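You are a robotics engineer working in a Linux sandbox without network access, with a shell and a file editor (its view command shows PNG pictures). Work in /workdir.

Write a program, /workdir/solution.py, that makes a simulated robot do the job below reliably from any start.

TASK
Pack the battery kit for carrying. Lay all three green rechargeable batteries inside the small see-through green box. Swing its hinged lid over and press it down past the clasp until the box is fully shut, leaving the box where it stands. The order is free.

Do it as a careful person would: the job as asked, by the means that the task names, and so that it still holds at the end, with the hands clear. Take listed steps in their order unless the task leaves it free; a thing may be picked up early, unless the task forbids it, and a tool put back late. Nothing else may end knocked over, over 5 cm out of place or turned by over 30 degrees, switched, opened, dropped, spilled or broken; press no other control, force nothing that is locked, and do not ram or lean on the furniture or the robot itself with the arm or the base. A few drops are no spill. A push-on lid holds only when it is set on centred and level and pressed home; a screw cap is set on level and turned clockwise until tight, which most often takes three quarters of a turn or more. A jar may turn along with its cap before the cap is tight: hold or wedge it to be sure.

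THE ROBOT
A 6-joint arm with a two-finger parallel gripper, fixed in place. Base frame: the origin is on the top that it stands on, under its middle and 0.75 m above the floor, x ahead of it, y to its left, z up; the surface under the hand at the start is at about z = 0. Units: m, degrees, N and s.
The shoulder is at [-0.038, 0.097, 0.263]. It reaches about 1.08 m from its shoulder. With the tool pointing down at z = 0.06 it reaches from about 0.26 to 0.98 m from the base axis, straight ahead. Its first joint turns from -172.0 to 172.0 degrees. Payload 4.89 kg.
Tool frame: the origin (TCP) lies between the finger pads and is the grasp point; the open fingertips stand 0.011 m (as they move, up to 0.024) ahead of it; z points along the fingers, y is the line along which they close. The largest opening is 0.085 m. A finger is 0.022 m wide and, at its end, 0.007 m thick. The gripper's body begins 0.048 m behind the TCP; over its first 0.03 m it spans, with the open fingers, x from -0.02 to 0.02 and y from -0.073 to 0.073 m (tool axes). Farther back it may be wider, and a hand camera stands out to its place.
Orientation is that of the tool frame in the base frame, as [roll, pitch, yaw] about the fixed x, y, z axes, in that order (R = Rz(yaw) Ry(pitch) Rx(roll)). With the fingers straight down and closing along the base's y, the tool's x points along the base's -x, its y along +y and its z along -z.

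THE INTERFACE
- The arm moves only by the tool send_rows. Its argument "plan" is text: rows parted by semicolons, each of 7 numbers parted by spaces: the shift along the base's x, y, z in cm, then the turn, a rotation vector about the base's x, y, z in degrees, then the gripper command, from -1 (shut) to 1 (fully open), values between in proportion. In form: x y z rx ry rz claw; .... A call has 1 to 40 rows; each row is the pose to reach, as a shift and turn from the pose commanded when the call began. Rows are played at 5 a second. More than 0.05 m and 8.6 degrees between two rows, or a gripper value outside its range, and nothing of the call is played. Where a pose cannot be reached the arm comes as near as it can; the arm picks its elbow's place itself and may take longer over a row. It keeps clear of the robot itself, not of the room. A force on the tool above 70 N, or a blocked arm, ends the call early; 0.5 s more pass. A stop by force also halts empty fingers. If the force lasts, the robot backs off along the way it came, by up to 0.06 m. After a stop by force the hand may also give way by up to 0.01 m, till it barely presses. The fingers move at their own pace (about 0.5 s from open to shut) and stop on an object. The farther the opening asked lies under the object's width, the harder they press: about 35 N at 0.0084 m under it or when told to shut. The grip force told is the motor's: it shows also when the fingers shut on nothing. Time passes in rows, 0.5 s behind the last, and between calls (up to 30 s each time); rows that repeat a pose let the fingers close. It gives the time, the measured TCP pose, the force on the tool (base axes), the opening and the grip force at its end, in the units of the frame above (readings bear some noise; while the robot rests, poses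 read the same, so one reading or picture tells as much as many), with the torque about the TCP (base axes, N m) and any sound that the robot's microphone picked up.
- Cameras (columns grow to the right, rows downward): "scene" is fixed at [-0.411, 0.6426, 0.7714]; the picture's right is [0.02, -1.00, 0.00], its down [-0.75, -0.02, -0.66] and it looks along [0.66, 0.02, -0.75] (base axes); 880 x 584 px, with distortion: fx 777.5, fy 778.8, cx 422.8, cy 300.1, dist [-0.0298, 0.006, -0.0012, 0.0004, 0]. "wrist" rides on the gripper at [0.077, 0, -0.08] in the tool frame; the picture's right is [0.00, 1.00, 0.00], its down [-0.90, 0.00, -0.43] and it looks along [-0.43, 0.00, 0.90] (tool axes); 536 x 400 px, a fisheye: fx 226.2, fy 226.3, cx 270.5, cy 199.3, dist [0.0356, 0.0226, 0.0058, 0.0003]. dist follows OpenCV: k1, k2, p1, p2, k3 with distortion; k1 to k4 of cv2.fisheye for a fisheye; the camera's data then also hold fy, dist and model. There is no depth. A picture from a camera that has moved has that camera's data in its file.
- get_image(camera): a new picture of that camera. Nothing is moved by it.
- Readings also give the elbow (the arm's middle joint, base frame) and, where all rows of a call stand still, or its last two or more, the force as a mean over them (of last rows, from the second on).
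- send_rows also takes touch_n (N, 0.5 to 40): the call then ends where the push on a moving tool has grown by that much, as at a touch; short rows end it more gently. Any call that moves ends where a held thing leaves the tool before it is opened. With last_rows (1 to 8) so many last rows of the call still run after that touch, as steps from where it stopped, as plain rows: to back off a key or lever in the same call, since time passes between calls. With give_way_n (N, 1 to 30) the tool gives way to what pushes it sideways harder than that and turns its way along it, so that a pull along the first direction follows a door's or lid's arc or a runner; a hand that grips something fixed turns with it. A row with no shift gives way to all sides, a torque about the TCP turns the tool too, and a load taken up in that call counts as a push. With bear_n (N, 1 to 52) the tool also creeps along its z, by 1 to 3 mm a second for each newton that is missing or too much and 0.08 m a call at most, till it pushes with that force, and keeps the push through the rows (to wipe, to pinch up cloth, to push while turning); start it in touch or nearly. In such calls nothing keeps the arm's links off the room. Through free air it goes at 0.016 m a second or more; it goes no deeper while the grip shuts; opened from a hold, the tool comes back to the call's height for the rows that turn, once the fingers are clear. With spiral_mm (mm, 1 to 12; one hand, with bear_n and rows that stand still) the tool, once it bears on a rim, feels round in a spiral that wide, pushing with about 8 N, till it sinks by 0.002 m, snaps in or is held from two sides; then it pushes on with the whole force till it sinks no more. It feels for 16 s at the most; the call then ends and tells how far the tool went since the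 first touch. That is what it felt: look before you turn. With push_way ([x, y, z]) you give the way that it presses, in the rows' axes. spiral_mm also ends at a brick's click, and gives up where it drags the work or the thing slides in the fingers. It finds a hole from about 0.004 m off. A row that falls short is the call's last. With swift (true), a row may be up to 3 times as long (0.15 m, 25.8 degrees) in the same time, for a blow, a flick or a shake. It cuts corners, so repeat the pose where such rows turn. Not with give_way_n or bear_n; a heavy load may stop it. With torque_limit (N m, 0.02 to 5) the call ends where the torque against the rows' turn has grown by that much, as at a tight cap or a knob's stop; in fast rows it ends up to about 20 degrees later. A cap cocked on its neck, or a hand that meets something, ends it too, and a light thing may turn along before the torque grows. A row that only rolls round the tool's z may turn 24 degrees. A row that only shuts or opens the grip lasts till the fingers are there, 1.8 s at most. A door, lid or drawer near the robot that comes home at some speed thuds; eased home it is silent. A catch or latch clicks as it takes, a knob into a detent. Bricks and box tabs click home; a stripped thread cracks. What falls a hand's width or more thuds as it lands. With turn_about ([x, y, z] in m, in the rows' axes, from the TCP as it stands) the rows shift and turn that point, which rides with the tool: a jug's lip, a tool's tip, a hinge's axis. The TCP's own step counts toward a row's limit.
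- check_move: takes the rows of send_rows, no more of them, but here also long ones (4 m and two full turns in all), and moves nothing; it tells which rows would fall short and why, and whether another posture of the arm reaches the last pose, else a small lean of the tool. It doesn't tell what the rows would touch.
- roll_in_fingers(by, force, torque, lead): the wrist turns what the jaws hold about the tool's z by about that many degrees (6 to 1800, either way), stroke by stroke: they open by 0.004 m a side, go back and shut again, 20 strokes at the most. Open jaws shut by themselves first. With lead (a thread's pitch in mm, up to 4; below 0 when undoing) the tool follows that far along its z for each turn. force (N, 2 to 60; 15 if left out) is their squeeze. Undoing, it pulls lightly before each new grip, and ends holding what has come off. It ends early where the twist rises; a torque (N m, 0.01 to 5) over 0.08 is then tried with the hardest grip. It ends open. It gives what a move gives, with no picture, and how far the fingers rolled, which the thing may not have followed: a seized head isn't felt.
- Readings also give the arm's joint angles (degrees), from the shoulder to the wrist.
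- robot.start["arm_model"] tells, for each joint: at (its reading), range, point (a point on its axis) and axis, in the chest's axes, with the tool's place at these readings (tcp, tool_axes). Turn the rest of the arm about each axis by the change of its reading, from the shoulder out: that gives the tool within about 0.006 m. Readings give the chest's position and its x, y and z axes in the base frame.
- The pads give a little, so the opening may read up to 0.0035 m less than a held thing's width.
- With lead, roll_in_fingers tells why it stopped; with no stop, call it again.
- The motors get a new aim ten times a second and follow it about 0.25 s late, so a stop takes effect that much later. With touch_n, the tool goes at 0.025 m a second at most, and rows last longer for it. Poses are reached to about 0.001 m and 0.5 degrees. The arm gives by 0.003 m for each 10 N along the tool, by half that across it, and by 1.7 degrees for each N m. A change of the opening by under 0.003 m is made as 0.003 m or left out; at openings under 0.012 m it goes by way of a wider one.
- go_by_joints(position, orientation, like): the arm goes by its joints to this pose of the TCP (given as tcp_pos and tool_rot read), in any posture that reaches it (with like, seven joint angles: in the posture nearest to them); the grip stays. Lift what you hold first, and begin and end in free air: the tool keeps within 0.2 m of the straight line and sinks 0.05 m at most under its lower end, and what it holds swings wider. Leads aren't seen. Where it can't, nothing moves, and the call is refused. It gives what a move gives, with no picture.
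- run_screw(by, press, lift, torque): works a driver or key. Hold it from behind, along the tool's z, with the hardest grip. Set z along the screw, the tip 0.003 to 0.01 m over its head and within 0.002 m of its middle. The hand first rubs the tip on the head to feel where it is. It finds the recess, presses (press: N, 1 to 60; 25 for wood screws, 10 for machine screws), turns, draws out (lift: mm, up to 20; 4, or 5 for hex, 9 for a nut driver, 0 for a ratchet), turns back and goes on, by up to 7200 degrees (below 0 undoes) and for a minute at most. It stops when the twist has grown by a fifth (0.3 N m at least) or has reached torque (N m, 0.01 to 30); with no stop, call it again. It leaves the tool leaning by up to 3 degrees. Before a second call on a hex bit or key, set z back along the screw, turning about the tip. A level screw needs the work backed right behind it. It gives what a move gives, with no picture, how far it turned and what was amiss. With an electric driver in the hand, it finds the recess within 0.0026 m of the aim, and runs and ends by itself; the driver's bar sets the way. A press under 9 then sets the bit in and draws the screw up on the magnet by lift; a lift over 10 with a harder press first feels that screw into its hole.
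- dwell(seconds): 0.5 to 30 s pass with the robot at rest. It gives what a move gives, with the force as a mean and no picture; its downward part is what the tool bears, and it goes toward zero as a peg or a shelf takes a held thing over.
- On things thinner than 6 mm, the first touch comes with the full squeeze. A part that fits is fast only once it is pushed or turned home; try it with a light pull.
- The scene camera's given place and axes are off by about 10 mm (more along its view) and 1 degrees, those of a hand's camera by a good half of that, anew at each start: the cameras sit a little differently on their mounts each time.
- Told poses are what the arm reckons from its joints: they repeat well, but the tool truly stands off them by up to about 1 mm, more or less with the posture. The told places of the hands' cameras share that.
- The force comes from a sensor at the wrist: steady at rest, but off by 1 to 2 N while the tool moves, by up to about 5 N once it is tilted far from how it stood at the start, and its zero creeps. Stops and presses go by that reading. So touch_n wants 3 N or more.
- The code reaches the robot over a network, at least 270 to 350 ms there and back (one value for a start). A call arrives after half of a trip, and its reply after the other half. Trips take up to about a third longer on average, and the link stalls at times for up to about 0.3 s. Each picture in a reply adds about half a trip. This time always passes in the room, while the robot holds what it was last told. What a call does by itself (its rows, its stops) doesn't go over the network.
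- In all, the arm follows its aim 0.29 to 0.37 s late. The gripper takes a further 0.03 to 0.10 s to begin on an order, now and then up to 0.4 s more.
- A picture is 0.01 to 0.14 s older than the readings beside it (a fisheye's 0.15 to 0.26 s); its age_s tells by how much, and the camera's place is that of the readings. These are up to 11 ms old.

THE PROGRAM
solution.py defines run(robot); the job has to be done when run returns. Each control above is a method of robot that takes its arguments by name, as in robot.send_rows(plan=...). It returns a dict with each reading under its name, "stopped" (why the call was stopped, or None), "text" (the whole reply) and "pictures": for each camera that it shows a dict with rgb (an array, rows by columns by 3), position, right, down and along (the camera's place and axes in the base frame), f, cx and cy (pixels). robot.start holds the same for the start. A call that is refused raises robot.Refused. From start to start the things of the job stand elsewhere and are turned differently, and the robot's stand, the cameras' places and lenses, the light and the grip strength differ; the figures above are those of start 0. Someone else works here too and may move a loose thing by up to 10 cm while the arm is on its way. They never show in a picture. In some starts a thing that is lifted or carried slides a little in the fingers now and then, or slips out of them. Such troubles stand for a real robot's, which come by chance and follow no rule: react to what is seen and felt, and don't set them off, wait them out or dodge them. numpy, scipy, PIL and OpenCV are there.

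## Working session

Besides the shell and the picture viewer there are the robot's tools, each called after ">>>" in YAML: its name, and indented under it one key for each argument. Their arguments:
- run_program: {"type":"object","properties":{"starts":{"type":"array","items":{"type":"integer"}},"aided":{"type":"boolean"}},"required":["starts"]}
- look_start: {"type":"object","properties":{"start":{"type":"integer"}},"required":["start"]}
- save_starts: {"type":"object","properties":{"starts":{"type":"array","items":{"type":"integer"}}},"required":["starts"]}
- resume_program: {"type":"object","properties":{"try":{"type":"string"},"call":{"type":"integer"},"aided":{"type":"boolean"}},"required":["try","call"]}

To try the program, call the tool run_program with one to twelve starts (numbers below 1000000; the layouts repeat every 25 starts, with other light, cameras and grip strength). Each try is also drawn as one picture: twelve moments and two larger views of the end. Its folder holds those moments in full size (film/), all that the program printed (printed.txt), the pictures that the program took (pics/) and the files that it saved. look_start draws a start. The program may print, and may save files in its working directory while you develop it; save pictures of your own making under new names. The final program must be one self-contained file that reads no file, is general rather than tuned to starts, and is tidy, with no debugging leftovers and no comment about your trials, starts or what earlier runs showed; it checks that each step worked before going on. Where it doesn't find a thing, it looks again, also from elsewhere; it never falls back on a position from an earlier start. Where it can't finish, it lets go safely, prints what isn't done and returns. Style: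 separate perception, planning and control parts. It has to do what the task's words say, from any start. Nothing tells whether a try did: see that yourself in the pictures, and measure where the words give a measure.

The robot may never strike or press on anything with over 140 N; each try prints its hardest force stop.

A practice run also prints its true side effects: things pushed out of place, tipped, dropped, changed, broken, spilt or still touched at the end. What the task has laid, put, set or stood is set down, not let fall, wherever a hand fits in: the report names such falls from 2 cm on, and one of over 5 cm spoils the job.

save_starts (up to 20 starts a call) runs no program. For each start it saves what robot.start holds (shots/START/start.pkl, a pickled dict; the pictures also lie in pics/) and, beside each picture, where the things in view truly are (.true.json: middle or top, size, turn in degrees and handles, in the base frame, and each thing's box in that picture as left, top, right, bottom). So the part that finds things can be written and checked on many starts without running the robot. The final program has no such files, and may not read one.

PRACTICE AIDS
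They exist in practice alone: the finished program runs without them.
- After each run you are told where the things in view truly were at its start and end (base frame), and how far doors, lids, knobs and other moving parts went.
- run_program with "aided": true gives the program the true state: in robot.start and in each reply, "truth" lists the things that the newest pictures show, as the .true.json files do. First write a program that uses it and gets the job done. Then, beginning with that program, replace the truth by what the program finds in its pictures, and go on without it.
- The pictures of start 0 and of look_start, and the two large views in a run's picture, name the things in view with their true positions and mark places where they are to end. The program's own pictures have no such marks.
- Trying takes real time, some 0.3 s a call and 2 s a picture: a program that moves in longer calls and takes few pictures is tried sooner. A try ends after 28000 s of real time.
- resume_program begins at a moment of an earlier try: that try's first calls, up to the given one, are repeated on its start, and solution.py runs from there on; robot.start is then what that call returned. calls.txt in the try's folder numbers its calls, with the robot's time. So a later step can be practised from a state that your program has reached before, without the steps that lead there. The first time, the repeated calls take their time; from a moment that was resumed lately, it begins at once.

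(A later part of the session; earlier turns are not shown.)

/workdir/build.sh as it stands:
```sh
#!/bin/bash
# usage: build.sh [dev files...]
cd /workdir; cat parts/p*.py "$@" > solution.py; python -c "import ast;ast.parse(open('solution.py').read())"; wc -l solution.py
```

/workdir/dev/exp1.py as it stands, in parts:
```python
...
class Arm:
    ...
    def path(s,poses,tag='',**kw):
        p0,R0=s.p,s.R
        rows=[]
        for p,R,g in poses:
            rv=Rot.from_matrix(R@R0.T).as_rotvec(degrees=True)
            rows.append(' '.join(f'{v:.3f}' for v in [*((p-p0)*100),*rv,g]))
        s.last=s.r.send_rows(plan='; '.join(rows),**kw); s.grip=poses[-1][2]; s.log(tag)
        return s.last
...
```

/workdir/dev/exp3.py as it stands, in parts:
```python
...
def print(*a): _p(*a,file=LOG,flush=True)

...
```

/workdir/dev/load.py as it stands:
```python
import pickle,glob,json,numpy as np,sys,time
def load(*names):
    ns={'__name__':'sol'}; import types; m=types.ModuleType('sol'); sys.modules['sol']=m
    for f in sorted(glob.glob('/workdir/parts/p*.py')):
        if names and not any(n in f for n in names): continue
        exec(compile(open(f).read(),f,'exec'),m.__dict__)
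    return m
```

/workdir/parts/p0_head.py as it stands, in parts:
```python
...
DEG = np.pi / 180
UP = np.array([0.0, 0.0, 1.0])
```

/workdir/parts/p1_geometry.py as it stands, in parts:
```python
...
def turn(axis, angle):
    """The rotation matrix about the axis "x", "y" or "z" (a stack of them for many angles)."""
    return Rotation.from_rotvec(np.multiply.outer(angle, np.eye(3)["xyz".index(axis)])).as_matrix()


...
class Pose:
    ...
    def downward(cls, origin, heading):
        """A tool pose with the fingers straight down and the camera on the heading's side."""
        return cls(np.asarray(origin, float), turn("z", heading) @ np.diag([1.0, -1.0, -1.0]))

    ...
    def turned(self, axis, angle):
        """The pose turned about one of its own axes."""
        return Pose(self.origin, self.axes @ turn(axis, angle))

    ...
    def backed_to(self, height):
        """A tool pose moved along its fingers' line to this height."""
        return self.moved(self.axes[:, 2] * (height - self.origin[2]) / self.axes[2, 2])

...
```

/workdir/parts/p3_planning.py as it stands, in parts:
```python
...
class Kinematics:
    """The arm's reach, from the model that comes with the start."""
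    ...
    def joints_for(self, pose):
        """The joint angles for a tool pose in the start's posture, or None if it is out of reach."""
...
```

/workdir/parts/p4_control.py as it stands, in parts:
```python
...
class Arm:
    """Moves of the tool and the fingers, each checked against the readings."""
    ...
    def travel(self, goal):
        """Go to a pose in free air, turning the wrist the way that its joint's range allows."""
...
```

>>> run_program:
  starts: [201,303,405,506,607,709,810,912,1013,1116,1217,1302]

```text
start 201: the program ran to its end; ended at 182 s after 89 calls; force stops 0; side effects: none; picture: runs/010_start201/film.png
truly, at the start (base frame, m): rechargeable battery middle [0.467, -0.614, 0.007], turned -23.0 degrees; green box top [0.499, -0.35, 0.002], turned 135.0 degrees; rechargeable battery middle [0.572, -0.033, 0.007], turned -38.0 degrees; rechargeable battery middle [0.271, -0.192, 0.007], turned 130.0 degrees; green box lid middle [0.458, -0.391, 0.055], turned to 115.0 degrees (shut 0.0, open 115.0); green box middle [0.499, -0.35, 0.011], turned 135.0 degrees; test button middle [0.414, -0.053, 0.021], slid to -0.0 (shut 0.0, open 0.003); battery tester middle [0.442, -0.025, 0.016], turned -45.0 degrees
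truly, at the end (base frame, m): rechargeable battery middle [0.469, -0.322, 0.009], turned -135.0 degrees; green box top [0.499, -0.351, 0.002], turned 135.0 degrees; rechargeable battery middle [0.513, -0.365, 0.009], turned -135.0 degrees; rechargeable battery middle [0.492, -0.343, 0.009], turned 45.0 degrees; green box lid middle [0.501, -0.348, 0.028], turned to -0.0 degrees (shut 0.0, open 115.0); green box middle [0.499, -0.35, 0.011], turned 135.0 degrees; test button middle [0.414, -0.053, 0.021], slid to -0.0 (shut 0.0, open 0.003); battery tester middle [0.442, -0.025, 0.016], turned -45.0 degrees
truly, parts that move: green box lid turns from 0 (shut) to 115 (open) degrees: 115 at the start, -0 to 115 on the way, -0 at the end; test button slides from 0 (shut) to 3 (open) mm: -0 at the start, -0 to -0 on the way, -0 at the end; tester spring slides from 0 (shut) to 3 (open) mm: -0 at the start, -0 to -0 on the way, -0 at the end; charger switch slides from 0 (shut) to 14 (open) mm: 0 at the start, 0 to 0 on the way, 0 at the end; tester needle turns from 0 (shut) to 85 (open) degrees: 0 at the start, 0 to 0 on the way, 0 at the end; front charger spring slides from 0 (shut) to 3 (open) mm: -0 at the start, -0 to -0 on the way, -0 at the end; back charger spring slides from 0 (shut) to 3 (open) mm: -0 at the start, -0 to -0 on the way, -0 at the end
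Done: the three batteries lie in the box, and its lid is shut.

start 303: the program ran to its end; ended at 183 s after 90 calls; force stops 0; side effects: none; picture: runs/010_start303/film.png
truly, at the start (base frame, m): rechargeable battery middle [0.533, -0.054, 0.007], turned -157.0 degrees; green box top [0.667, 0.1, 0.002], turned 0.0 degrees; rechargeable battery middle [0.602, -0.055, 0.007], turned 92.0 degrees; rechargeable battery middle [0.844, -0.062, 0.007], turned -123.0 degrees; green box lid middle [0.667, 0.158, 0.055], turned to 115.0 degrees (shut 0.0, open 115.0); artificial plant middle [0.384, -0.033, 0.031], turned 141.0 degrees; plush puppy middle [0.381, -0.19, 0.018]; plush flower middle [0.251, -0.042, 0.018]; striped plush pig middle [0.249, -0.134, 0.026]; tub lid middle [0.506, -0.308, 0.105], turned -180.0 degrees; green box middle [0.667, 0.1, 0.011], turned 0.0 degrees; light button middle [0.268, -0.204, 0.014], slid to -0.0 (shut 0.0, open 0.003); drive stick middle [0.196, -0.162, 0.037], turned to -0.0 degrees (shut 0.0, open 25.0); storage tub middle [0.506, -0.308, 0.052], turned -180.0 degrees; remote control middle [0.229, -0.191, 0.012], turned 134.0 degrees
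truly, at the end (base frame, m): rechargeable battery middle [0.651, 0.099, 0.009], turned -89.0 degrees; green box top [0.669, 0.099, 0.002], turned 0.0 degrees; rechargeable battery middle [0.71, 0.1, 0.009], turned -90.0 degrees; rechargeable battery middle [0.681, 0.101, 0.009], turned -90.0 degrees; green box lid middle [0.669, 0.096, 0.028], turned to -0.0 degrees (shut 0.0, open 115.0); green box middle [0.669, 0.099, 0.011], turned 0.0 degrees; test button middle [0.937, -0.05, 0.021], slid to -0.0 (shut 0.0, open 0.003); artificial plant middle [0.384, -0.033, 0.031], turned 141.0 degrees; battery tester middle [0.937, -0.09, 0.016], turned -180.0 degrees
truly, parts that move: green box lid turns from 0 (shut) to 115 (open) degrees: 115 at the start, -0 to 115 on the way, -0 at the end; light button slides from 0 (shut) to 3 (open) mm: -0 at the start, -0 to -0 on the way, -0 at the end; drive stick turns from 0 (shut) to 25 (open) degrees: -0 at the start, -0 to -0 on the way, -0 at the end; test button slides from 0 (shut) to 3 (open) mm: -0 at the start, -0 to -0 on the way, -0 at the end; tester spring slides from 0 (shut) to 3 (open) mm: -0 at the start, -0 to -0 on the way, -0 at the end; clear pencil case lid turns from 0 (shut) to 115 (open) degrees: -0 at the start, -0 to -0 on the way, -0 at the end
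Done: the three batteries lie in the box, and its lid is shut.

start 405: the program ran to its end; ended at 188 s after 90 calls; force stops 0; side effects: none; picture: runs/010_start405/film.png
truly, at the start (base frame, m): rechargeable battery middle [0.376, -0.51, 0.007], turned -124.0 degrees; green box top [0.504, -0.345, 0.002], turned 135.0 degrees; rechargeable battery middle [0.549, -0.102, 0.007], turned -109.0 degrees; rechargeable battery middle [0.378, -0.398, 0.007], turned -172.0 degrees; green box lid middle [0.463, -0.386, 0.055], turned to 115.0 degrees (shut 0.0, open 115.0); green box middle [0.504, -0.345, 0.011], turned 135.0 degrees; test button middle [0.419, -0.048, 0.021], slid to -0.0 (shut 0.0, open 0.003); battery tester middle [0.447, -0.02, 0.016], turned -45.0 degrees
truly, at the end (base frame, m): rechargeable battery middle [0.474, -0.316, 0.009], turned -135.0 degrees; green box top [0.504, -0.345, 0.002], turned 135.0 degrees; rechargeable battery middle [0.495, -0.338, 0.009], turned 45.0 degrees; rechargeable battery middle [0.517, -0.359, 0.009], turned 45.0 degrees; green box lid middle [0.506, -0.343, 0.028], turned to -0.0 degrees (shut 0.0, open 115.0); green box middle [0.504, -0.345, 0.011], turned 135.0 degrees; battery tester middle [0.447, -0.02, 0.016], turned -45.0 degrees
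truly, parts that move: green box lid turns from 0 (shut) to 115 (open) degrees: 115 at the start, -0 to 115 on the way, -0 at the end; test button slides from 0 (shut) to 3 (open) mm: -0 at the start, -0 to -0 on the way, -0 at the end; tester spring slides from 0 (shut) to 3 (open) mm: -0 at the start, -0 to -0 on the way, -0 at the end; tester needle turns from 0 (shut) to 85 (open) degrees: 0 at the start, 0 to 0 on the way, 0 at the end; charger switch slides from 0 (shut) to 14 (open) mm: 0 at the start, 0 to 0 on the way, 0 at the end; front charger spring slides from 0 (shut) to 3 (open) mm: -0 at the start, -0 to -0 on the way, -0 at the end; back charger spring slides from 0 (shut) to 3 (open) mm: -0 at the start, -0 to -0 on the way, -0 at the end
Done: the three batteries lie in the box, and its lid is shut.

start 506: the program ran to its end; ended at 170 s after 88 calls; force stops 0; side effects: none; picture: runs/010_start506/film.png
truly, at the start (base frame, m): rechargeable battery middle [0.924, -0.048, 0.007], turned 60.0 degrees; green box top [0.727, 0.15, 0.002], turned -180.0 degrees; rechargeable battery middle [0.912, 0.268, 0.007], turned 162.0 degrees; rechargeable battery middle [0.711, -0.023, 0.007], turned -95.0 degrees; green box lid middle [0.727, 0.092, 0.055], turned to 115.0 degrees (shut 0.0, open 115.0)
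truly, at the end (base frame, m): rechargeable battery middle [0.691, 0.15, 0.009], turned 90.0 degrees; green box top [0.729, 0.15, 0.002], turned 180.0 degrees; rechargeable battery middle [0.749, 0.15, 0.009], turned 90.0 degrees; rechargeable battery middle [0.718, 0.15, 0.009], turned -90.0 degrees; green box lid middle [0.729, 0.154, 0.028], turned to -0.0 degrees (shut 0.0, open 115.0); green box middle [0.729, 0.151, 0.011], turned 180.0 degrees; test button middle [0.457, 0.3, 0.021], slid to -0.0 (shut 0.0, open 0.003); battery tester middle [0.457, 0.34, 0.016], turned 0.0 degrees; tester spring middle [0.432, 0.326, 0.025], slid to -0.0 (shut 0.0, open 0.003); tester needle middle [0.448, 0.362, 0.02], turned to 0.0 degrees (shut 0.0, open 85.0); artificial plant middle [1.066, 0.283, 0.031], turned -39.0 degrees
truly, parts that move: green box lid turns from 0 (shut) to 115 (open) degrees: 115 at the start, -0 to 115 on the way, -0 at the end; test button slides from 0 (shut) to 3 (open) mm: -0 at the start, -0 to -0 on the way, -0 at the end; tester spring slides from 0 (shut) to 3 (open) mm: -0 at the start, -0 to -0 on the way, -0 at the end; tester needle turns from 0 (shut) to 85 (open) degrees: 0 at the start, 0 to 0 on the way, 0 at the end; light button slides from 0 (shut) to 3 (open) mm: -0 at the start, -0 to -0 on the way, -0 at the end
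Done: the three batteries lie in the box, and its lid is shut.

start 607: the program ran to its end; ended at 186 s after 90 calls; force stops 0; side effects: none; picture: runs/010_start607/film.png
truly, at the start (base frame, m): rechargeable battery middle [0.648, -0.431, 0.007], turned -133.0 degrees; green box top [0.489, -0.359, 0.002], turned 135.0 degrees; rechargeable battery middle [0.532, 0.038, 0.007], turned 160.0 degrees; rechargeable battery middle [0.22, -0.244, 0.007], turned 59.0 degrees; green box lid middle [0.449, -0.4, 0.055], turned to 115.0 degrees (shut 0.0, open 115.0); green box middle [0.49, -0.359, 0.011], turned 135.0 degrees; test button middle [0.404, -0.062, 0.021], slid to -0.0 (shut 0.0, open 0.003)
truly, at the end (base frame, m): rechargeable battery middle [0.46, -0.331, 0.009], turned 45.0 degrees; green box top [0.49, -0.36, 0.002], turned 135.0 degrees; rechargeable battery middle [0.481, -0.351, 0.009], turned 44.0 degrees; rechargeable battery middle [0.503, -0.375, 0.009], turned 45.0 degrees; green box lid middle [0.492, -0.357, 0.028], turned to -0.0 degrees (shut 0.0, open 115.0); green box middle [0.49, -0.359, 0.011], turned 135.0 degrees; test button middle [0.404, -0.062, 0.021], slid to -0.0 (shut 0.0, open 0.003); battery tester middle [0.433, -0.034, 0.016], turned -45.0 degrees
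truly, parts that move: green box lid turns from 0 (shut) to 115 (open) degrees: 115 at the start, -0 to 115 on the way, -0 at the end; test button slides from 0 (shut) to 3 (open) mm: -0 at the start, -0 to -0 on the way, -0 at the end; tester spring slides from 0 (shut) to 3 (open) mm: -0 at the start, -0 to -0 on the way, -0 at the end; tester needle turns from 0 (shut) to 85 (open) degrees: 0 at the start, 0 to 0 on the way, 0 at the end; charger switch slides from 0 (shut) to 14 (open) mm: 0 at the start, 0 to 0 on the way, 0 at the end; front charger spring slides from 0 (shut) to 3 (open) mm: -0 at the start, -0 to -0 on the way, -0 at the end; back charger spring slides from 0 (shut) to 3 (open) mm: -0 at the start, -0 to -0 on the way, -0 at the end
Done: the three batteries lie in the box, and its lid is shut.

start 709: the program ran to its end; ended at 189 s after 91 calls; force stops 0; side effects: none; picture: runs/010_start709/film.png
truly, at the start (base frame, m): rechargeable battery middle [0.747, -0.583, 0.007], turned -151.0 degrees; green box top [0.556, -0.344, 0.002], turned 135.0 degrees; rechargeable battery middle [0.733, 0.028, 0.007], turned -109.0 degrees; rechargeable battery middle [0.56, -0.181, 0.007], turned -72.0 degrees; green box lid middle [0.516, -0.385, 0.055], turned to 115.0 degrees (shut 0.0, open 115.0); green box middle [0.557, -0.344, 0.011], turned 135.0 degrees; test button middle [0.472, -0.047, 0.021], slid to -0.0 (shut 0.0, open 0.003); battery tester middle [0.5, -0.019, 0.016], turned -45.0 degrees
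truly, at the end (base frame, m): rechargeable battery middle [0.528, -0.315, 0.009], turned 45.0 degrees; green box top [0.557, -0.345, 0.002], turned 135.0 degrees; rechargeable battery middle [0.57, -0.359, 0.009], turned 45.0 degrees; rechargeable battery middle [0.549, -0.336, 0.009], turned -135.0 degrees; green box lid middle [0.559, -0.342, 0.028], turned to -0.0 degrees (shut 0.0, open 115.0); green box middle [0.557, -0.344, 0.011], turned 135.0 degrees; test button middle [0.472, -0.047, 0.021], slid to -0.0 (shut 0.0, open 0.003); battery tester middle [0.5, -0.019, 0.016], turned -45.0 degrees
truly, parts that move: green box lid turns from 0 (shut) to 115 (open) degrees: 115 at the start, -0 to 115 on the way, -0 at the end; test button slides from 0 (shut) to 3 (open) mm: -0 at the start, -0 to -0 on the way, -0 at the end; tester spring slides from 0 (shut) to 3 (open) mm: -0 at the start, -0 to -0 on the way, -0 at the end; tester needle turns from 0 (shut) to 85 (open) degrees: 0 at the start, 0 to 0 on the way, 0 at the end; light button slides from 0 (shut) to 3 (open) mm: -0 at the start, -0 to -0 on the way, -0 at the end; charger switch slides from 0 (shut) to 14 (open) mm: 0 at the start, 0 to 0 on the way, 0 at the end; back charger spring slides from 0 (shut) to 3 (open) mm: -0 at the start, -0 to -0 on the way, -0 at the end; front charger spring slides from 0 (shut) to 3 (open) mm: -0 at the start, -0 to -0 on the way, -0 at the end
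Done: the three batteries lie in the box, and its lid is shut.

start 810: the program ran to its end; ended at 177 s after 89 calls; force stops 0; side effects: none; picture: runs/010_start810/film.png
truly, at the start (base frame, m): rechargeable battery middle [0.712, -0.579, 0.007], turned 94.0 degrees; green box top [0.559, -0.289, 0.002], turned 135.0 degrees; rechargeable battery middle [0.634, -0.266, 0.007], turned -35.0 degrees; rechargeable battery middle [0.511, -0.219, 0.007], turned 37.0 degrees; green box lid middle [0.518, -0.33, 0.055], turned to 115.0 degrees (shut 0.0, open 115.0); green box middle [0.56, -0.289, 0.011], turned 135.0 degrees; test button middle [0.474, 0.008, 0.021], slid to -0.0 (shut 0.0, open 0.003)
truly, at the end (base frame, m): rechargeable battery middle [0.534, -0.262, 0.009], turned 45.0 degrees; green box top [0.559, -0.289, 0.002], turned 135.0 degrees; rechargeable battery middle [0.55, -0.283, 0.009], turned -135.0 degrees; rechargeable battery middle [0.573, -0.303, 0.009], turned -135.0 degrees; green box lid middle [0.561, -0.286, 0.028], turned to -0.0 degrees (shut 0.0, open 115.0); green box middle [0.56, -0.288, 0.011], turned 135.0 degrees; test button middle [0.474, 0.008, 0.021], slid to -0.0 (shut 0.0, open 0.003); battery tester middle [0.503, 0.036, 0.016], turned -45.0 degrees
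truly, parts that move: green box lid turns from 0 (shut) to 115 (open) degrees: 115 at the start, -0 to 115 on the way, -0 at the end; test button slides from 0 (shut) to 3 (open) mm: -0 at the start, -0 to -0 on the way, -0 at the end; tester spring slides from 0 (shut) to 3 (open) mm: -0 at the start, -0 to -0 on the way, -0 at the end; light button slides from 0 (shut) to 3 (open) mm: -0 at the start, -0 to -0 on the way, -0 at the end; charger switch slides from 0 (shut) to 14 (open) mm: 0 at the start, 0 to 0 on the way, 0 at the end; tester needle turns from 0 (shut) to 85 (open) degrees: 0 at the start, 0 to 0 on the way, 0 at the end; front charger spring slides from 0 (shut) to 3 (open) mm: -0 at the start, -0 to -0 on the way, -0 at the end; back charger spring slides from 0 (shut) to 3 (open) mm: -0 at the start, -0 to -0 on the way, -0 at the end
Done: the three batteries lie in the box, and its lid is shut.

start 912: the program ran to its end; ended at 172 s after 88 calls; force stops 0; side effects: none; picture: runs/010_start912/film.png
truly, at the start (base frame, m): rechargeable battery middle [0.487, -0.494, 0.007], turned 62.0 degrees; green box top [0.438, -0.411, 0.002], turned 135.0 degrees; rechargeable battery middle [0.685, -0.433, 0.007], turned -42.0 degrees; rechargeable battery middle [0.236, -0.257, 0.007], turned -70.0 degrees; green box lid middle [0.397, -0.452, 0.055], turned to 115.0 degrees (shut 0.0, open 115.0); battery tester middle [0.381, -0.085, 0.016], turned -45.0 degrees; test button middle [0.353, -0.114, 0.021], slid to -0.0 (shut 0.0, open 0.003); battery charger middle [0.431, 0.177, 0.02], turned -45.0 degrees; charger switch middle [0.393, 0.173, 0.03], slid to 0.0 (shut 0.0, open 0.014); back charger spring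 middle [0.436, 0.218, 0.033], slid to -0.0 (shut 0.0, open 0.003)
truly, at the end (base frame, m): rechargeable battery middle [0.453, -0.427, 0.009], turned 46.0 degrees; green box top [0.438, -0.411, 0.002], turned 135.0 degrees; rechargeable battery middle [0.41, -0.386, 0.009], turned -134.0 degrees; rechargeable battery middle [0.43, -0.404, 0.009], turned -135.0 degrees; green box lid middle [0.44, -0.409, 0.028], turned to -0.0 degrees (shut 0.0, open 115.0); green box middle [0.439, -0.411, 0.011], turned 135.0 degrees; battery tester middle [0.381, -0.085, 0.016], turned -45.0 degrees
truly, parts that move: green box lid turns from 0 (shut) to 115 (open) degrees: 115 at the start, -0 to 115 on the way, -0 at the end; test button slides from 0 (shut) to 3 (open) mm: -0 at the start, -0 to -0 on the way, -0 at the end; charger switch slides from 0 (shut) to 14 (open) mm: 0 at the start, 0 to 0 on the way, 0 at the end; back charger spring slides from 0 (shut) to 3 (open) mm: -0 at the start, -0 to -0 on the way, -0 at the end; tester spring slides from 0 (shut) to 3 (open) mm: -0 at the start, -0 to -0 on the way, -0 at the end; tester needle turns from 0 (shut) to 85 (open) degrees: 0 at the start, 0 to 0 on the way, 0 at the end
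Done: the three batteries lie in the box, and its lid is shut.

start 1013: the program ran to its end; ended at 174 s after 88 calls; force stops 0; side effects: none; picture: runs/010_start1013/film.png
truly, at the start (base frame, m): rechargeable battery middle [0.903, 0.244, 0.007], turned -139.0 degrees; green box top [0.758, 0.15, 0.002], turned -180.0 degrees; rechargeable battery middle [0.722, 0.265, 0.007], turned 135.0 degrees; rechargeable battery middle [0.447, 0.016, 0.007], turned 104.0 degrees; green box lid middle [0.758, 0.092, 0.055], turned to 115.0 degrees (shut 0.0, open 115.0); green box middle [0.758, 0.15, 0.011], turned -180.0 degrees; test button middle [0.488, 0.3, 0.021], slid to -0.0 (shut 0.0, open 0.003); screwdriver middle [0.345, 0.242, 0.008], turned 20.0 degrees; battery tester middle [0.488, 0.34, 0.016], turned 0.0 degrees
truly, at the end (base frame, m): rechargeable battery middle [0.717, 0.15, 0.009], turned 91.0 degrees; green box top [0.759, 0.15, 0.002], turned -180.0 degrees; rechargeable battery middle [0.779, 0.15, 0.009], turned 90.0 degrees; rechargeable battery middle [0.748, 0.15, 0.009], turned 90.0 degrees; green box lid middle [0.759, 0.153, 0.028], turned to -0.0 degrees (shut 0.0, open 115.0); green box middle [0.759, 0.151, 0.011], turned -180.0 degrees; test button middle [0.488, 0.3, 0.021], slid to -0.0 (shut 0.0, open 0.003); battery tester middle [0.488, 0.34, 0.016], turned 0.0 degrees; artificial plant middle [1.066, 0.283, 0.031], turned -39.0 degrees
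truly, parts that move: green box lid turns from 0 (shut) to 115 (open) degrees: 115 at the start, -0 to 115 on the way, -0 at the end; test button slides from 0 (shut) to 3 (open) mm: -0 at the start, -0 to -0 on the way, -0 at the end; tester spring slides from 0 (shut) to 3 (open) mm: -0 at the start, -0 to -0 on the way, -0 at the end; light button slides from 0 (shut) to 3 (open) mm: -0 at the start, -0 to -0 on the way, -0 at the end; tester needle turns from 0 (shut) to 85 (open) degrees: 0 at the start, 0 to 0 on the way, 0 at the end
Done: the three batteries lie in the box, and its lid is shut.

start 1116: the program ran to its end; ended at 179 s after 89 calls; force stops 0; side effects: none; picture: runs/010_start1116/film.png
truly, at the start (base frame, m): rechargeable battery middle [0.492, -0.601, 0.007], turned -43.0 degrees; green box top [0.407, -0.441, 0.002], turned 135.0 degrees; rechargeable battery middle [0.455, -0.204, 0.007], turned 13.0 degrees; rechargeable battery middle [0.375, -0.212, 0.007], turned 156.0 degrees; green box lid middle [0.366, -0.482, 0.055], turned to 115.0 degrees (shut 0.0, open 115.0); green box middle [0.408, -0.441, 0.011], turned 135.0 degrees; test button middle [0.323, -0.144, 0.021], slid to -0.0 (shut 0.0, open 0.003); battery tester middle [0.351, -0.115, 0.016], turned -45.0 degrees; screwdriver middle [0.181, -0.083, 0.008], turned -25.0 degrees
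truly, at the end (base frame, m): rechargeable battery middle [0.376, -0.414, 0.009], turned -135.0 degrees; green box top [0.407, -0.441, 0.002], turned 135.0 degrees; rechargeable battery middle [0.418, -0.457, 0.009], turned -135.0 degrees; rechargeable battery middle [0.397, -0.434, 0.009], turned 45.0 degrees; green box lid middle [0.409, -0.439, 0.028], turned to -0.0 degrees (shut 0.0, open 115.0); green box middle [0.407, -0.441, 0.011], turned 135.0 degrees; test button middle [0.323, -0.144, 0.021], slid to -0.0 (shut 0.0, open 0.003); battery tester middle [0.351, -0.115, 0.016], turned -45.0 degrees
truly, parts that move: green box lid turns from 0 (shut) to 115 (open) degrees: 115 at the start, -0 to 115 on the way, -0 at the end; test button slides from 0 (shut) to 3 (open) mm: -0 at the start, -0 to -0 on the way, -0 at the end; tester spring slides from 0 (shut) to 3 (open) mm: -0 at the start, -0 to -0 on the way, -0 at the end; tester needle turns from 0 (shut) to 85 (open) degrees: 0 at the start, 0 to 0 on the way, 0 at the end; charger switch slides from 0 (shut) to 14 (open) mm: 0 at the start, 0 to 0 on the way, 0 at the end; front charger spring slides from 0 (shut) to 3 (open) mm: -0 at the start, -0 to -0 on the way, -0 at the end; back charger spring slides from 0 (shut) to 3 (open) mm: -0 at the start, -0 to -0 on the way, -0 at the end
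Done: the three batteries lie in the box, and its lid is shut.

start 1217: the program ran to its end; ended at 317 s after 156 calls; force stops 0; side effects: none; picture: runs/010_start1217/film.png
truly, at the start (base frame, m): rechargeable battery middle [0.076, -0.787, 0.007], turned -25.0 degrees; green box top [0.207, -0.6, 0.002], turned 90.0 degrees; rechargeable battery middle [0.484, -0.584, 0.007], turned -15.0 degrees; rechargeable battery middle [0.115, -0.339, 0.007], turned 115.0 degrees; green box lid middle [0.149, -0.6, 0.055], turned to 115.0 degrees (shut 0.0, open 115.0)
truly, at the end (base frame, m): rechargeable battery middle [0.208, -0.56, 0.009], turned 180.0 degrees; green box top [0.207, -0.601, 0.002], turned 90.0 degrees; rechargeable battery middle [0.208, -0.589, 0.009], turned 179.0 degrees; rechargeable battery middle [0.209, -0.619, 0.009], turned 0.0 degrees; green box lid middle [0.21, -0.601, 0.028], turned to -0.0 degrees (shut 0.0, open 115.0); green box middle [0.208, -0.601, 0.011], turned 90.0 degrees; test button middle [0.357, -0.33, 0.021], slid to -0.0 (shut 0.0, open 0.003); battery tester middle [0.397, -0.33, 0.016], turned -90.0 degrees
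truly, parts that move: green box lid turns from 0 (shut) to 115 (open) degrees: 115 at the start, -0 to 115 on the way, -0 at the end; test button slides from 0 (shut) to 3 (open) mm: -0 at the start, -0 to -0 on the way, -0 at the end; tester spring slides from 0 (shut) to 3 (open) mm: -0 at the start, -0 to -0 on the way, -0 at the end; tester needle turns from 0 (shut) to 85 (open) degrees: 0 at the start, 0 to 0 on the way, 0 at the end; charger switch slides from 0 (shut) to 14 (open) mm: 0 at the start, 0 to 0 on the way, 0 at the end; front charger spring slides from 0 (shut) to 3 (open) mm: -0 at the start, -0 to -0 on the way, -0 at the end; back charger spring slides from 0 (shut) to 3 (open) mm: -0 at the start, -0 to -0 on the way, -0 at the end
Trying again: the fingers did not close on the battery.
Trying again: the fingers did not close on the battery.
Trying again: the fingers did not close on the battery.
Trying again: the fingers did not close on the battery.
Trying again: the fingers did not close on the battery.
Done: the three batteries lie in the box, and its lid is shut.

start 1302: the program ran to its end; ended at 219 s after 106 calls; force stops 0; side effects: none; picture: runs/010_start1302/film.png
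truly, at the start (base frame, m): rechargeable battery middle [0.623, -0.454, 0.007], turned 79.0 degrees; green box top [0.586, -0.373, 0.002], turned 135.0 degrees; rechargeable battery middle [0.741, -0.261, 0.007], turned -1.0 degrees; rechargeable battery middle [0.2, -0.315, 0.007], turned -109.0 degrees; green box lid middle [0.545, -0.414, 0.055], turned to 115.0 degrees (shut 0.0, open 115.0); test button middle [0.501, -0.076, 0.021], slid to -0.0 (shut 0.0, open 0.003); battery tester middle [0.529, -0.048, 0.016], turned -45.0 degrees; charger switch middle [0.393, 0.173, 0.03], slid to 0.0 (shut 0.0, open 0.014); battery charger middle [0.431, 0.177, 0.02], turned -45.0 degrees; screwdriver middle [0.358, -0.016, 0.008], turned -25.0 degrees; battery charger plug middle [0.6, 0.374, 0.11], turned -45.0 degrees; battery charger cord middle [0.537, 0.314, 0.016]
truly, at the end (base frame, m): rechargeable battery middle [0.557, -0.344, 0.009], turned -135.0 degrees; green box top [0.586, -0.373, 0.002], turned 135.0 degrees; rechargeable battery middle [0.6, -0.387, 0.009], turned -135.0 degrees; rechargeable battery middle [0.579, -0.366, 0.009], turned -135.0 degrees; green box lid middle [0.588, -0.371, 0.028], turned to -0.0 degrees (shut 0.0, open 115.0); green box middle [0.586, -0.373, 0.011], turned 135.0 degrees; test button middle [0.501, -0.076, 0.021], slid to -0.0 (shut 0.0, open 0.003); battery tester middle [0.529, -0.048, 0.016], turned -45.0 degrees
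truly, parts that move: green box lid turns from 0 (shut) to 115 (open) degrees: 115 at the start, -0 to 115 on the way, -0 at the end; test button slides from 0 (shut) to 3 (open) mm: -0 at the start, -0 to -0 on the way, -0 at the end; charger switch slides from 0 (shut) to 14 (open) mm: 0 at the start, 0 to 0 on the way, 0 at the end; tester spring slides from 0 (shut) to 3 (open) mm: -0 at the start, -0 to -0 on the way, -0 at the end; tester needle turns from 0 (shut) to 85 (open) degrees: 0 at the start, 0 to 0 on the way, 0 at the end
Done: the three batteries lie in the box, and its lid is shut.
```

```bash
cd /workdir && grep -v "^inspect_box\|plan_berth\|track_box" runs/010_start1217/log.txt | cut -c1-170 | sed -n 8,62p; grep -n "" runs/010_start1217/calls.txt | sed -n 14,24p | cut -c1-250
```

```text
   find_box -> Box(P(206.9,-599.9,0.0 h0 t0) lid115) (0.3s)
   #10 pic 4 wrist P(119.9,-600.6,150.5 h1 t0) w0.0853
   find_batteries -> [P(113.3,-338.9,7.2 h116 t0)] (0.0s)
fetch_battery t=19.3 inside []
survey t=19.3
   #12 pic 5 wrist P(70.4,-717.0,169.8 h95 t15) w0.0853
   find_batteries -> [P(75.9,-787.3,7.2 h-26 t0)] (0.4s)
   plan_grasp -> Grasp(P(75.9,-787.3,25.5 h154 t0) o24 c0.07) (0.0s)
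pick_up t=24.1
   plan_grasp -> Grasp(P(75.9,-787.3,25.5 h154 t0) o24 c0.07) (0.0s)
   #14 pic 6 wrist P(76.2,-786.7,160.0 h154 t0) w0.0853
   find_batteries -> [P(75.7,-787.3,7.2 h-24 t0)] (0.0s)
   plan_grasp -> Grasp(P(75.7,-787.3,25.5 h156 t0) o24 c0.08) (0.0s)
take t=28.2
      #18 rows t=37.6 P(75.4,-787.5,25.5 h156 t0) F[-0.5, 0.8, 0.6] w0.0241  []
   #23 pic 7 wrist P(119.5,-600.6,149.9 h0 t0) w0.0136
   find_batteries -> [P(113.6,-339.8,7.2 h116 t0)] (0.0s)
lay_in_box t=48.5 inside []
   battery_in_hand -> P(-0.2,0.3,18.3 h-180 t2) (0.0s)
   #26 pic 8 wrist P(209.1,-581.2,65.2 h0 t3) w0.0136
   battery_in_hand -> P(-0.7,0.3,18.3 h-180 t0) (0.0s)
      #28 rows t=57.1 P(208.0,-580.8,30.7 h0 t0) F[0.0, 0.5, 0.2] w0.0136  []
      #29 rows t=58.6 P(208.0,-580.7,27.5 h0 t0) F[-0.5, 0.5, 0.7] w0.0136 stopped in row 3: the force on the tool changed by as much as was asked; the commanded pose now
   #33 pic 9 wrist P(118.8,-599.7,150.4 h0 t0) w0.0163
   find_batteries -> [P(207.3,-580.6,9.3 h-179 t0) P(113.4,-340.2,7.2 h116 t0)] (0.1s)
fetch_battery t=64.7 inside [P(0.5,19.3,9.2 h-179 t0)]
survey t=64.7
   #36 pic 10 wrist P(441.7,-528.4,169.6 h130 t15) w0.0163
   find_batteries -> [P(483.8,-584.0,7.2 h-16 t0)] (0.2s)
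   plan_grasp -> Grasp(P(483.8,-584.0,25.5 h164 t0) o24 c0.50) (0.0s)
pick_up t=71.6
   plan_grasp -> Grasp(P(483.8,-584.0,25.5 h164 t0) o24 c0.50) (0.0s)
   #38 pic 11 wrist P(484.8,-583.9,160.4 h164 t0) w0.0163
   find_batteries -> [P(484.1,-584.4,7.2 h-14 t0)] (0.0s)
   plan_grasp -> Grasp(P(484.1,-584.4,25.5 h166 t0) o24 c0.12) (0.0s)
take t=75.0
      #42 rows t=84.0 P(484.4,-584.3,26.4 h166 t0) F[-1.0, 0.9, 0.5] w0.0245  []
   #47 pic 12 wrist P(120.2,-599.0,150.1 h0 t0) w0.0139
   find_batteries -> [P(207.3,-580.3,9.3 h-179 t0) P(113.5,-339.7,7.2 h115 t0)] (0.1s)
lay_in_box t=95.2 inside [P(0.0,19.6,9.2 h-179 t0)]
   battery_in_hand -> P(-0.4,-0.1,18.9 h-180 t2) (0.0s)
   #50 pic 13 wrist P(209.2,-614.1,64.7 h-0 t2) w0.0139
   battery_in_hand -> P(-0.9,-0.1,18.9 h-180 t2) (0.0s)
      #52 rows t=103.9 P(208.4,-613.9,30.9 h0 t2) F[-0.5, 0.4, 0.3] w0.0136  []
      #54 rows t=109.2 P(209.1,-588.9,28.5 h-0 t2) F[-1.4, 0.5, 0.9] w0.0136 stopped in row 3: the force on the tool changed by as much as was asked; the commanded pose n
   #58 pic 14 wrist P(120.6,-599.6,149.8 h0 t0) w0.0163
   find_batteries -> [P(208.8,-588.0,9.3 h180 t0) P(113.5,-340.1,7.2 h116 t0) P(207.4,-558.7,9.3 h180 t0)] (0.1s)
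fetch_battery t=115.3 inside [P(2.0,11.5,9.2 h180 t0) P(0.9,40.8,9.2 h180 t0)]
survey t=115.3
   #60 pic 15 wrist P(123.3,-352.8,170.1 h109 t0) w0.0163
   find_batteries -> [P(114.7,-338.9,7.2 h116 t0)] (0.0s)
   plan_grasp -> Grasp(P(114.5,-338.6,26.4 h116 t5) o24 c0.20) (0.0s)
pick_up t=120.2
   plan_grasp -> Grasp(P(114.5,-338.6,26.4 h116 t5) o24 c0.20) (0.0s)
   #62 pic 16 wrist P(109.5,-327.8,160.0 h116 t5) w0.0163
14:14 28.6 s get_image
15:15 30.6 s send_rows
16:16 32.0 s send_rows
17:17 33.8 s send_rows
18:18 37.6 s send_rows
19:19 39.1 s send_rows
20:20 42.1 s send_rows
21:21 47.1 s send_rows
22:22 48.5 s send_rows
23:23 48.8 s get_image
24:24 51.0 s send_rows
```

View /workdir/runs/010_start1217/film.png

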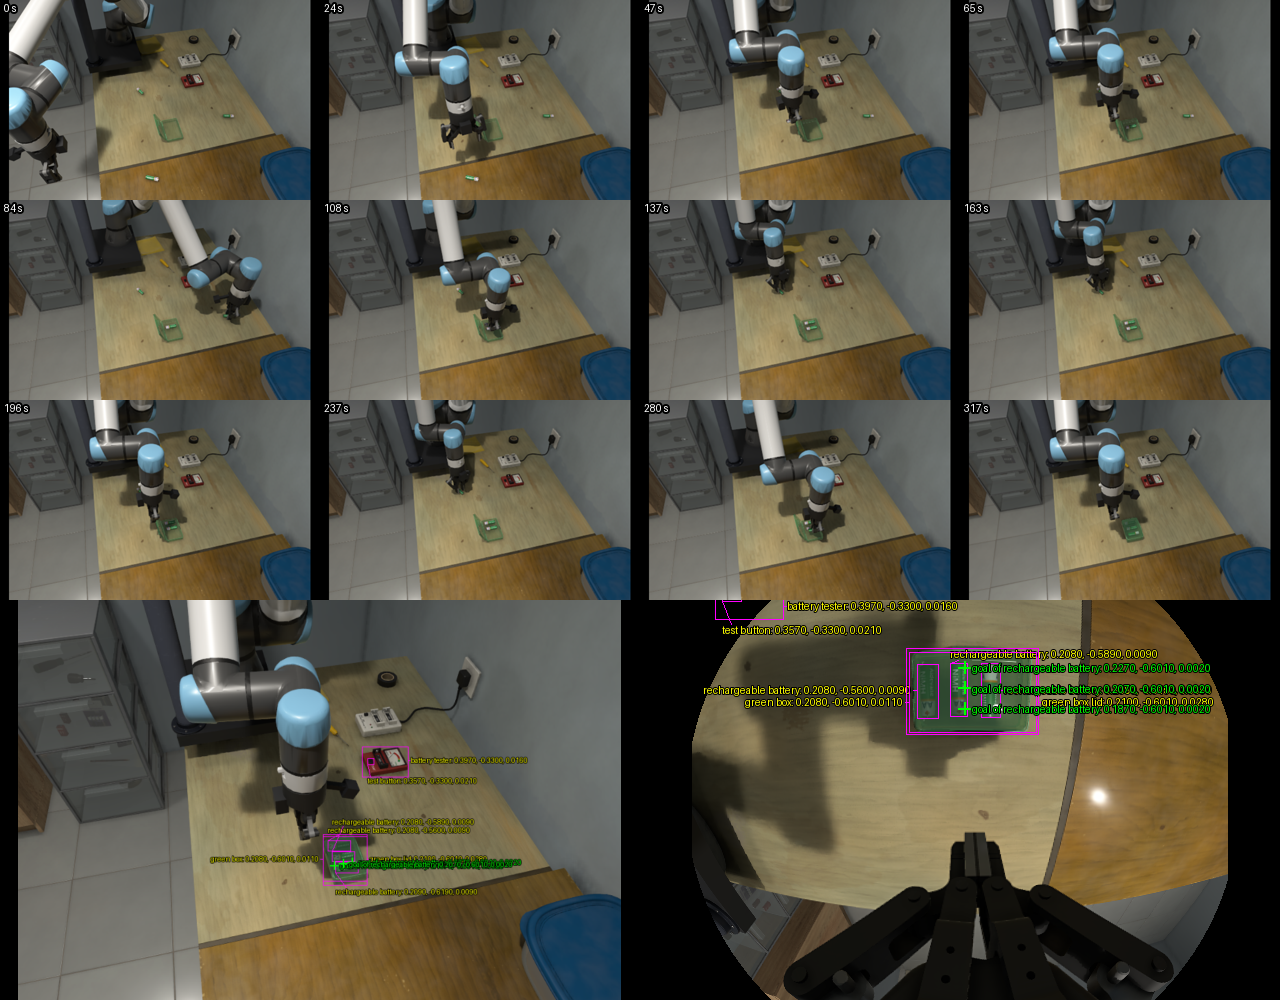

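```bash
cd /workdir && grep  "plan_grasp\|rows t\|!! take\|^take\|battery_in_hand" runs/010_start1217/log.txt | cut -c1-150 | sed -n 21,70p; grep -A1 "pic 1[6-9] \|pic 2[0-9] \|pic 3[0-9] " runs/010_start1217/log.txt | grep -B1 find_batt | cut -c1-120 | head -40
```

```text
   plan_grasp -> Grasp(P(114.9,-338.9,26.4 h115 t5) o24 c0.20) (0.0s)
take t=122.4
      #66 rows t=131.3 P(114.9,-339.0,39.3 h115 t5) F[-0.5, 0.4, 0.3] w0.0245  ["out of reach, approached as far as the arm can: row 12 (row 12: the a
!! take: the fingers did not close on the battery
   plan_grasp -> Grasp(P(114.7,-339.4,26.4 h116 t5) o24 c0.20) (0.0s)
   plan_grasp -> Grasp(P(114.7,-339.4,26.4 h116 t5) o24 c0.20) (0.0s)
   plan_grasp -> Grasp(P(114.7,-338.8,26.4 h116 t5) o24 c0.20) (0.0s)
take t=150.8
      #79 rows t=157.5 P(114.3,-337.2,44.9 h116 t5) F[-0.6, 0.3, -0.3] w0.0248  ["out of reach, approached as far as the arm can: row 10 (row 10: the 
!! take: the fingers did not close on the battery
   plan_grasp -> Grasp(P(114.3,-339.0,26.4 h116 t5) o24 c0.20) (0.0s)
   plan_grasp -> Grasp(P(114.3,-339.0,26.4 h116 t5) o24 c0.20) (0.0s)
   plan_grasp -> Grasp(P(114.8,-338.9,26.4 h116 t5) o24 c0.20) (0.0s)
take t=177.0
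      #92 rows t=183.7 P(114.7,-338.1,46.7 h116 t5) F[-0.6, 0.5, -0.5] w0.0248  ["out of reach, approached as far as the arm can: row 10 (row 10: the 
!! take: the fingers did not close on the battery
   plan_grasp -> Grasp(P(114.7,-339.2,26.4 h116 t5) o24 c0.20) (0.0s)
   plan_grasp -> Grasp(P(114.7,-339.2,26.4 h116 t5) o24 c0.20) (0.0s)
   plan_grasp -> Grasp(P(114.5,-338.7,26.4 h116 t5) o24 c0.20) (0.0s)
take t=203.4
      #105 rows t=209.9 P(113.0,-336.8,50.6 h116 t5) F[-0.3, 0.2, -0.3] w0.0248  ["out of reach, approached as far as the arm can: row 9 (row 9: the a
!! take: the fingers did not close on the battery
   plan_grasp -> Grasp(P(114.7,-339.0,26.4 h116 t5) o24 c0.20) (0.0s)
   plan_grasp -> Grasp(P(114.7,-339.0,26.4 h116 t5) o24 c0.20) (0.0s)
   plan_grasp -> Grasp(P(114.6,-338.8,26.4 h116 t5) o24 c0.20) (0.0s)
take t=229.2
      #118 rows t=236.5 P(114.0,-338.9,33.3 h115 t5) F[-0.3, 0.6, -0.1] w0.0248  ["out of reach, approached as far as the arm can: row 13 (row 13: the
!! take: the fingers did not close on the battery
   plan_grasp -> Grasp(P(103.6,-345.1,26.4 h116 t5) o24 c0.15) (0.0s)
   plan_grasp -> Grasp(P(103.6,-345.1,26.4 h116 t5) o24 c0.15) (0.0s)
   plan_grasp -> Grasp(P(103.4,-344.9,26.4 h114 t5) o24 c0.15) (0.0s)
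take t=257.0
      #131 rows t=264.6 P(102.2,-345.7,26.1 h114 t5) F[-0.7, 0.7, 0.6] w0.0248  []
   battery_in_hand -> P(-1.5,1.4,19.0 h0 t1) (0.0s)
   battery_in_hand -> P(-2.0,1.4,19.1 h0 t1) (0.0s)
      #140 rows t=282.1 P(209.5,-617.8,30.8 h0 t1) F[-0.3, -0.2, -0.1] w0.0136  []
      #141 rows t=283.8 P(209.9,-617.7,28.0 h0 t2) F[-0.6, 0.6, 1.0] w0.0136 stopped in row 4: the force on the tool changed by as much as was asked; 
      #152 rows t=310.4 P(222.0,-600.4,53.6 h-0 t0) F[-0.5, 0.5, 2.4] w0.0 stopped in row 13: the force on the tool changed by as much as was asked; t
   #62 pic 16 wrist P(109.5,-327.8,160.0 h116 t5) w0.0163
   find_batteries -> [P(115.1,-339.3,7.2 h115 t0)] (0.0s)
--
   #74 pic 18 wrist P(121.4,-357.6,169.9 h109 t0) w0.0248
   find_batteries -> [P(114.9,-339.7,7.2 h116 t0)] (0.0s)
--
   #76 pic 19 wrist P(109.4,-328.5,160.5 h116 t5) w0.0248
   find_batteries -> [P(114.9,-339.1,7.2 h116 t0)] (0.0s)
--
   #87 pic 21 wrist P(121.2,-357.5,170.2 h109 t0) w0.0248
   find_batteries -> [P(114.5,-339.3,7.2 h116 t0)] (0.0s)
--
   #89 pic 22 wrist P(109.2,-329.1,159.7 h117 t5) w0.0248
   find_batteries -> [P(114.9,-339.2,7.2 h116 t0)] (0.0s)
--
   #100 pic 24 wrist P(121.4,-358.3,170.0 h109 t0) w0.0248
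   find_batteries -> [P(114.8,-339.5,7.2 h116 t0)] (0.0s)
--
   #102 pic 25 wrist P(109.3,-328.9,160.1 h116 t5) w0.0248
   find_batteries -> [P(114.6,-339.0,7.2 h116 t0)] (0.0s)
--
   #113 pic 27 wrist P(120.6,-357.8,170.1 h108 t0) w0.0248
   find_batteries -> [P(114.8,-339.3,7.2 h116 t0)] (0.0s)
--
   #115 pic 28 wrist P(109.9,-328.3,159.9 h116 t5) w0.0248
   find_batteries -> [P(114.8,-339.1,7.2 h116 t0)] (0.0s)
--
   #126 pic 30 wrist P(121.4,-358.1,169.9 h108 t0) w0.0248
   find_batteries -> [P(103.5,-344.7,7.2 h116 t0)] (0.0s)
--
   #128 pic 31 wrist P(108.1,-355.8,160.0 h116 t5) w0.0248
   find_batteries -> [P(103.3,-344.6,7.2 h114 t0)] (0.0s)
```

```bash
cd /workdir && grep -h "out of reach" runs/010_start*/log.txt | cut -c1-420 | head -4; python - <<'E'
import sys; sys.path.insert(0,'dev')
from load import *
S=load()
for n in (16,31):
    d=pickle.load(open(f'runs/010_start1217/{n}_wrist.pkl','rb')); print(d['last']['joint angles'],d['last']['elbow'])
st=pickle.load(open('shots/17/start.pkl','rb')); K=S.Kinematics(st)
print(st['arm_model']['range'], K.points.round(3))
for s in (-1,1,0):
    P=S.Pose.downward([.1149,-.339,.026],np.radians(116)).turned('y',s*np.radians(5)); print(s,P.backed_to(.16).origin.round(3),np.degrees(K.joints_for(P)).round(1))
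for s in range(25):
    T=json.load(open(f'shots/{s}/pics/000_scene.true.json'))['things']; K=S.Kinematics(pickle.load(open(f'shots/{s}/start.pkl','rb')))
    print(s,[round(float(np.hypot(*(np.array(t['centre'][:2])-K.points[0][:2]))),3) for t in T if t['name']=='rechargeable battery'],end='; ')
E
```

```text
      #66 rows t=131.3 P(114.9,-339.0,39.3 h115 t5) F[-0.5, 0.4, 0.3] w0.0245  ["out of reach, approached as far as the arm can: row 12 (row 12: the arm would meet the robot's body; short by 0.007 m and 0.0 degrees)"]
      #79 rows t=157.5 P(114.3,-337.2,44.9 h116 t5) F[-0.6, 0.3, -0.3] w0.0248  ["out of reach, approached as far as the arm can: row 10 (row 10: the arm would meet the robot's body; short by 0.004 m and 0.0 degrees)"]
      #92 rows t=183.7 P(114.7,-338.1,46.7 h116 t5) F[-0.6, 0.5, -0.5] w0.0248  ["out of reach, approached as far as the arm can: row 10 (row 10: the arm would meet the robot's body; short by 0.006 m and 0.0 degrees)"]
      #105 rows t=209.9 P(113.0,-336.8,50.6 h116 t5) F[-0.3, 0.2, -0.3] w0.0248  ["out of reach, approached as far as the arm can: row 9 (row 9: the arm would meet the robot's body; short by 0.005 m and 0.0 degrees)"]
[-108.2, -12.1, 0.0, 148.5, 139.9, 86.3, -43.6] [0.0951, 0.0831, 0.6789]
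[-102.3, -2.8, 0.0, 138.2, 131.3, 92.6, -37.9] [0.071, 0.0188, 0.688]
[[-170.0, 170.0], [-95.0, 112.0], [0.0, 0.0], [2.0, 164.0], [-66.0, 273.0], [-170.0, 170.0], [-175.0, 175.0]] [[ 0.06   0.     0.263]
 [ 0.193 -0.038  0.263]
 [ 0.052 -0.054  0.685]
 [-0.038 -0.37   0.471]
 [ 0.084 -0.405  0.471]
 [ 0.056 -0.501  0.372]]
-1 [ 0.11  -0.328  0.16 ] [-106.3   23.8  152.8  180.3   86.7  -42.2]
1 [ 0.12 -0.35  0.16] [-101.4   21.8  146.3  164.2   93.1  -37.3]
0 [ 0.115 -0.339  0.16 ] [-103.7   22.3  149.6  172.    90.   -39.7]
0 [0.713, 0.614, 0.902]; 1 [0.737, 0.513, 0.285]; 2 [0.723, 0.729, 0.345]; 3 [0.476, 0.545, 0.787]; 4 [0.754, 0.803, 0.633]; 5 [0.6, 0.5, 0.509]; 6 [0.865, 0.893, 0.651]; 7 [0.729, 0.474, 0.292]; 8 [0.742, 0.424, 0.579]; 9 [0.901, 0.673, 0.532]; 10 [0.872, 0.633, 0.501]; 11 [0.517, 0.819, 0.927]; 12 [0.653, 0.76, 0.312]; 13 [0.878, 0.713, 0.387]; 14 [0.807, 0.702, 0.502]; 15 [0.925, 0.394, 0.281]; 16 [0.74, 0.445, 0.38]; 17 [0.787, 0.722, 0.344]; 18 [0.647, 0.615, 0.347]; 19 [0.83, 0.529, 0.501]; 20 [0.877, 0.636, 0.346]; 21 [0.726, 0.825, 0.459]; 22 [0.893, 0.545, 0.435]; 23 [0.366, 0.725, 0.887]; 24 [0.78, 0.644, 0.351]; 
```

```bash
cd /workdir && cat > dev/probe.py <<'E'


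def run(robot):
    arm = Arm(robot); K = arm.kinematics
    def rows(start, poses):
        return "; ".join(" ".join(f"{n:.3f}" for n in [*(p.origin - start.origin) * 100, *Rotation.from_matrix(p.axes @ start.axes.T).as_rotvec(degrees=True), 1]) for p in poses)
    out = open("log.txt", "w"); first = True
    for b in (-110, -70, -30, 10, 50, 90):
        d = turn("z", b * DEG)[:, 0]; p0 = K.points[0] * [1, 1, 0]
        arm.travel(Pose.downward(p0 + 0.45 * d + 0.16 * UP, b * DEG + np.pi))
        for tilt in (0, 10, -10, 30):
            for tw in ((0, 90) if tilt == 0 else (0,)):
                line = f"b{b} tilt{tilt} tw{tw}: "
                for r in (0.44, 0.40, 0.37, 0.34, 0.31, 0.28, 0.25, 0.22):
                    P = Pose.downward(p0 + r * d + 0.025 * UP, b * DEG + np.pi).turned("y", tilt * DEG).turned("z", tw * DEG)
                    rep = robot.check_move(plan=rows(arm.pose, [P.backed_to(0.16), P]))
                    if first: print({k: str(v)[:300] for k, v in rep.items()}); first = False
                    j = K.joints_for(P)
                    bad = "short" in rep["text"] and "no row" not in rep["text"]
                    line += f"{r}:{'X' if bad else 'ok'}({'-' if j is None else round(np.degrees(j[2]))}) "
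                    if bad: print(rep["text"], file=out)
                print(line, file=open("table.txt", "a"))
    print({k: str(v)[:400] for k, v in rep.items()})
E
./build.sh dev/probe.py
```

```text
1350 solution.py
```

>>> run_program:
  starts: [17]

```text
start 17: the program crashed; ended at 2 s after 1 calls; force stops 0; side effects: none; picture: runs/011_start17/film.png
truly, at the start (base frame, m): rechargeable battery middle [0.076, -0.787, 0.007], turned -25.0 degrees; green box top [0.207, -0.6, 0.002], turned 90.0 degrees; rechargeable battery middle [0.484, -0.584, 0.007], turned -15.0 degrees; rechargeable battery middle [0.115, -0.339, 0.007], turned 115.0 degrees; green box lid middle [0.149, -0.6, 0.055], turned to 115.0 degrees (shut 0.0, open 115.0); green box middle [0.207, -0.6, 0.011], turned 90.0 degrees; test button middle [0.357, -0.33, 0.021], slid to -0.0 (shut 0.0, open 0.003); battery tester middle [0.397, -0.33, 0.016], turned -90.0 degrees
truly, at the end (base frame, m): rechargeable battery middle [0.076, -0.787, 0.007], turned -25.0 degrees; green box top [0.207, -0.6, 0.002], turned 90.0 degrees; rechargeable battery middle [0.484, -0.584, 0.007], turned -15.0 degrees; rechargeable battery middle [0.115, -0.339, 0.007], turned 115.0 degrees; green box lid middle [0.149, -0.6, 0.055], turned to 115.0 degrees (shut 0.0, open 115.0); green box middle [0.207, -0.6, 0.011], turned 90.0 degrees; test button middle [0.357, -0.33, 0.021], slid to -0.0 (shut 0.0, open 0.003)
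truly, parts that move: green box lid turns from 0 (shut) to 115 (open) degrees: 115 at the start, 115 to 115 on the way, 115 at the end; test button slides from 0 (shut) to 3 (open) mm: -0 at the start, -0 to -0 on the way, -0 at the end
Traceback (most recent call last):
  File "solution.py", line 1337, in run
    arm.travel(Pose.downward(p0 + 0.45 * d + 0.16 * UP, b * DEG + np.pi))
    ~~~~~~~~~~^^^^^^^^^^^^^^^^^^^^^^^^^^^^^^^^^^^^^^^^^^^^^^^^^^^^^^^^^^^
  File "solution.py", line 942, in travel
    self.follow(swinging_path(self.pose, goal, spin, self.kinematics))
    ~~~~~~~~~~~^^^^^^^^^^^^^^^^^^^^^^^^^^^^^^^^^^^^^^^^^^^^^^^^^^^^^^^
  File "solution.py", line 921, in follow
    raise Setback("a move fell short")
<run_path>.Setback: a move fell short
```

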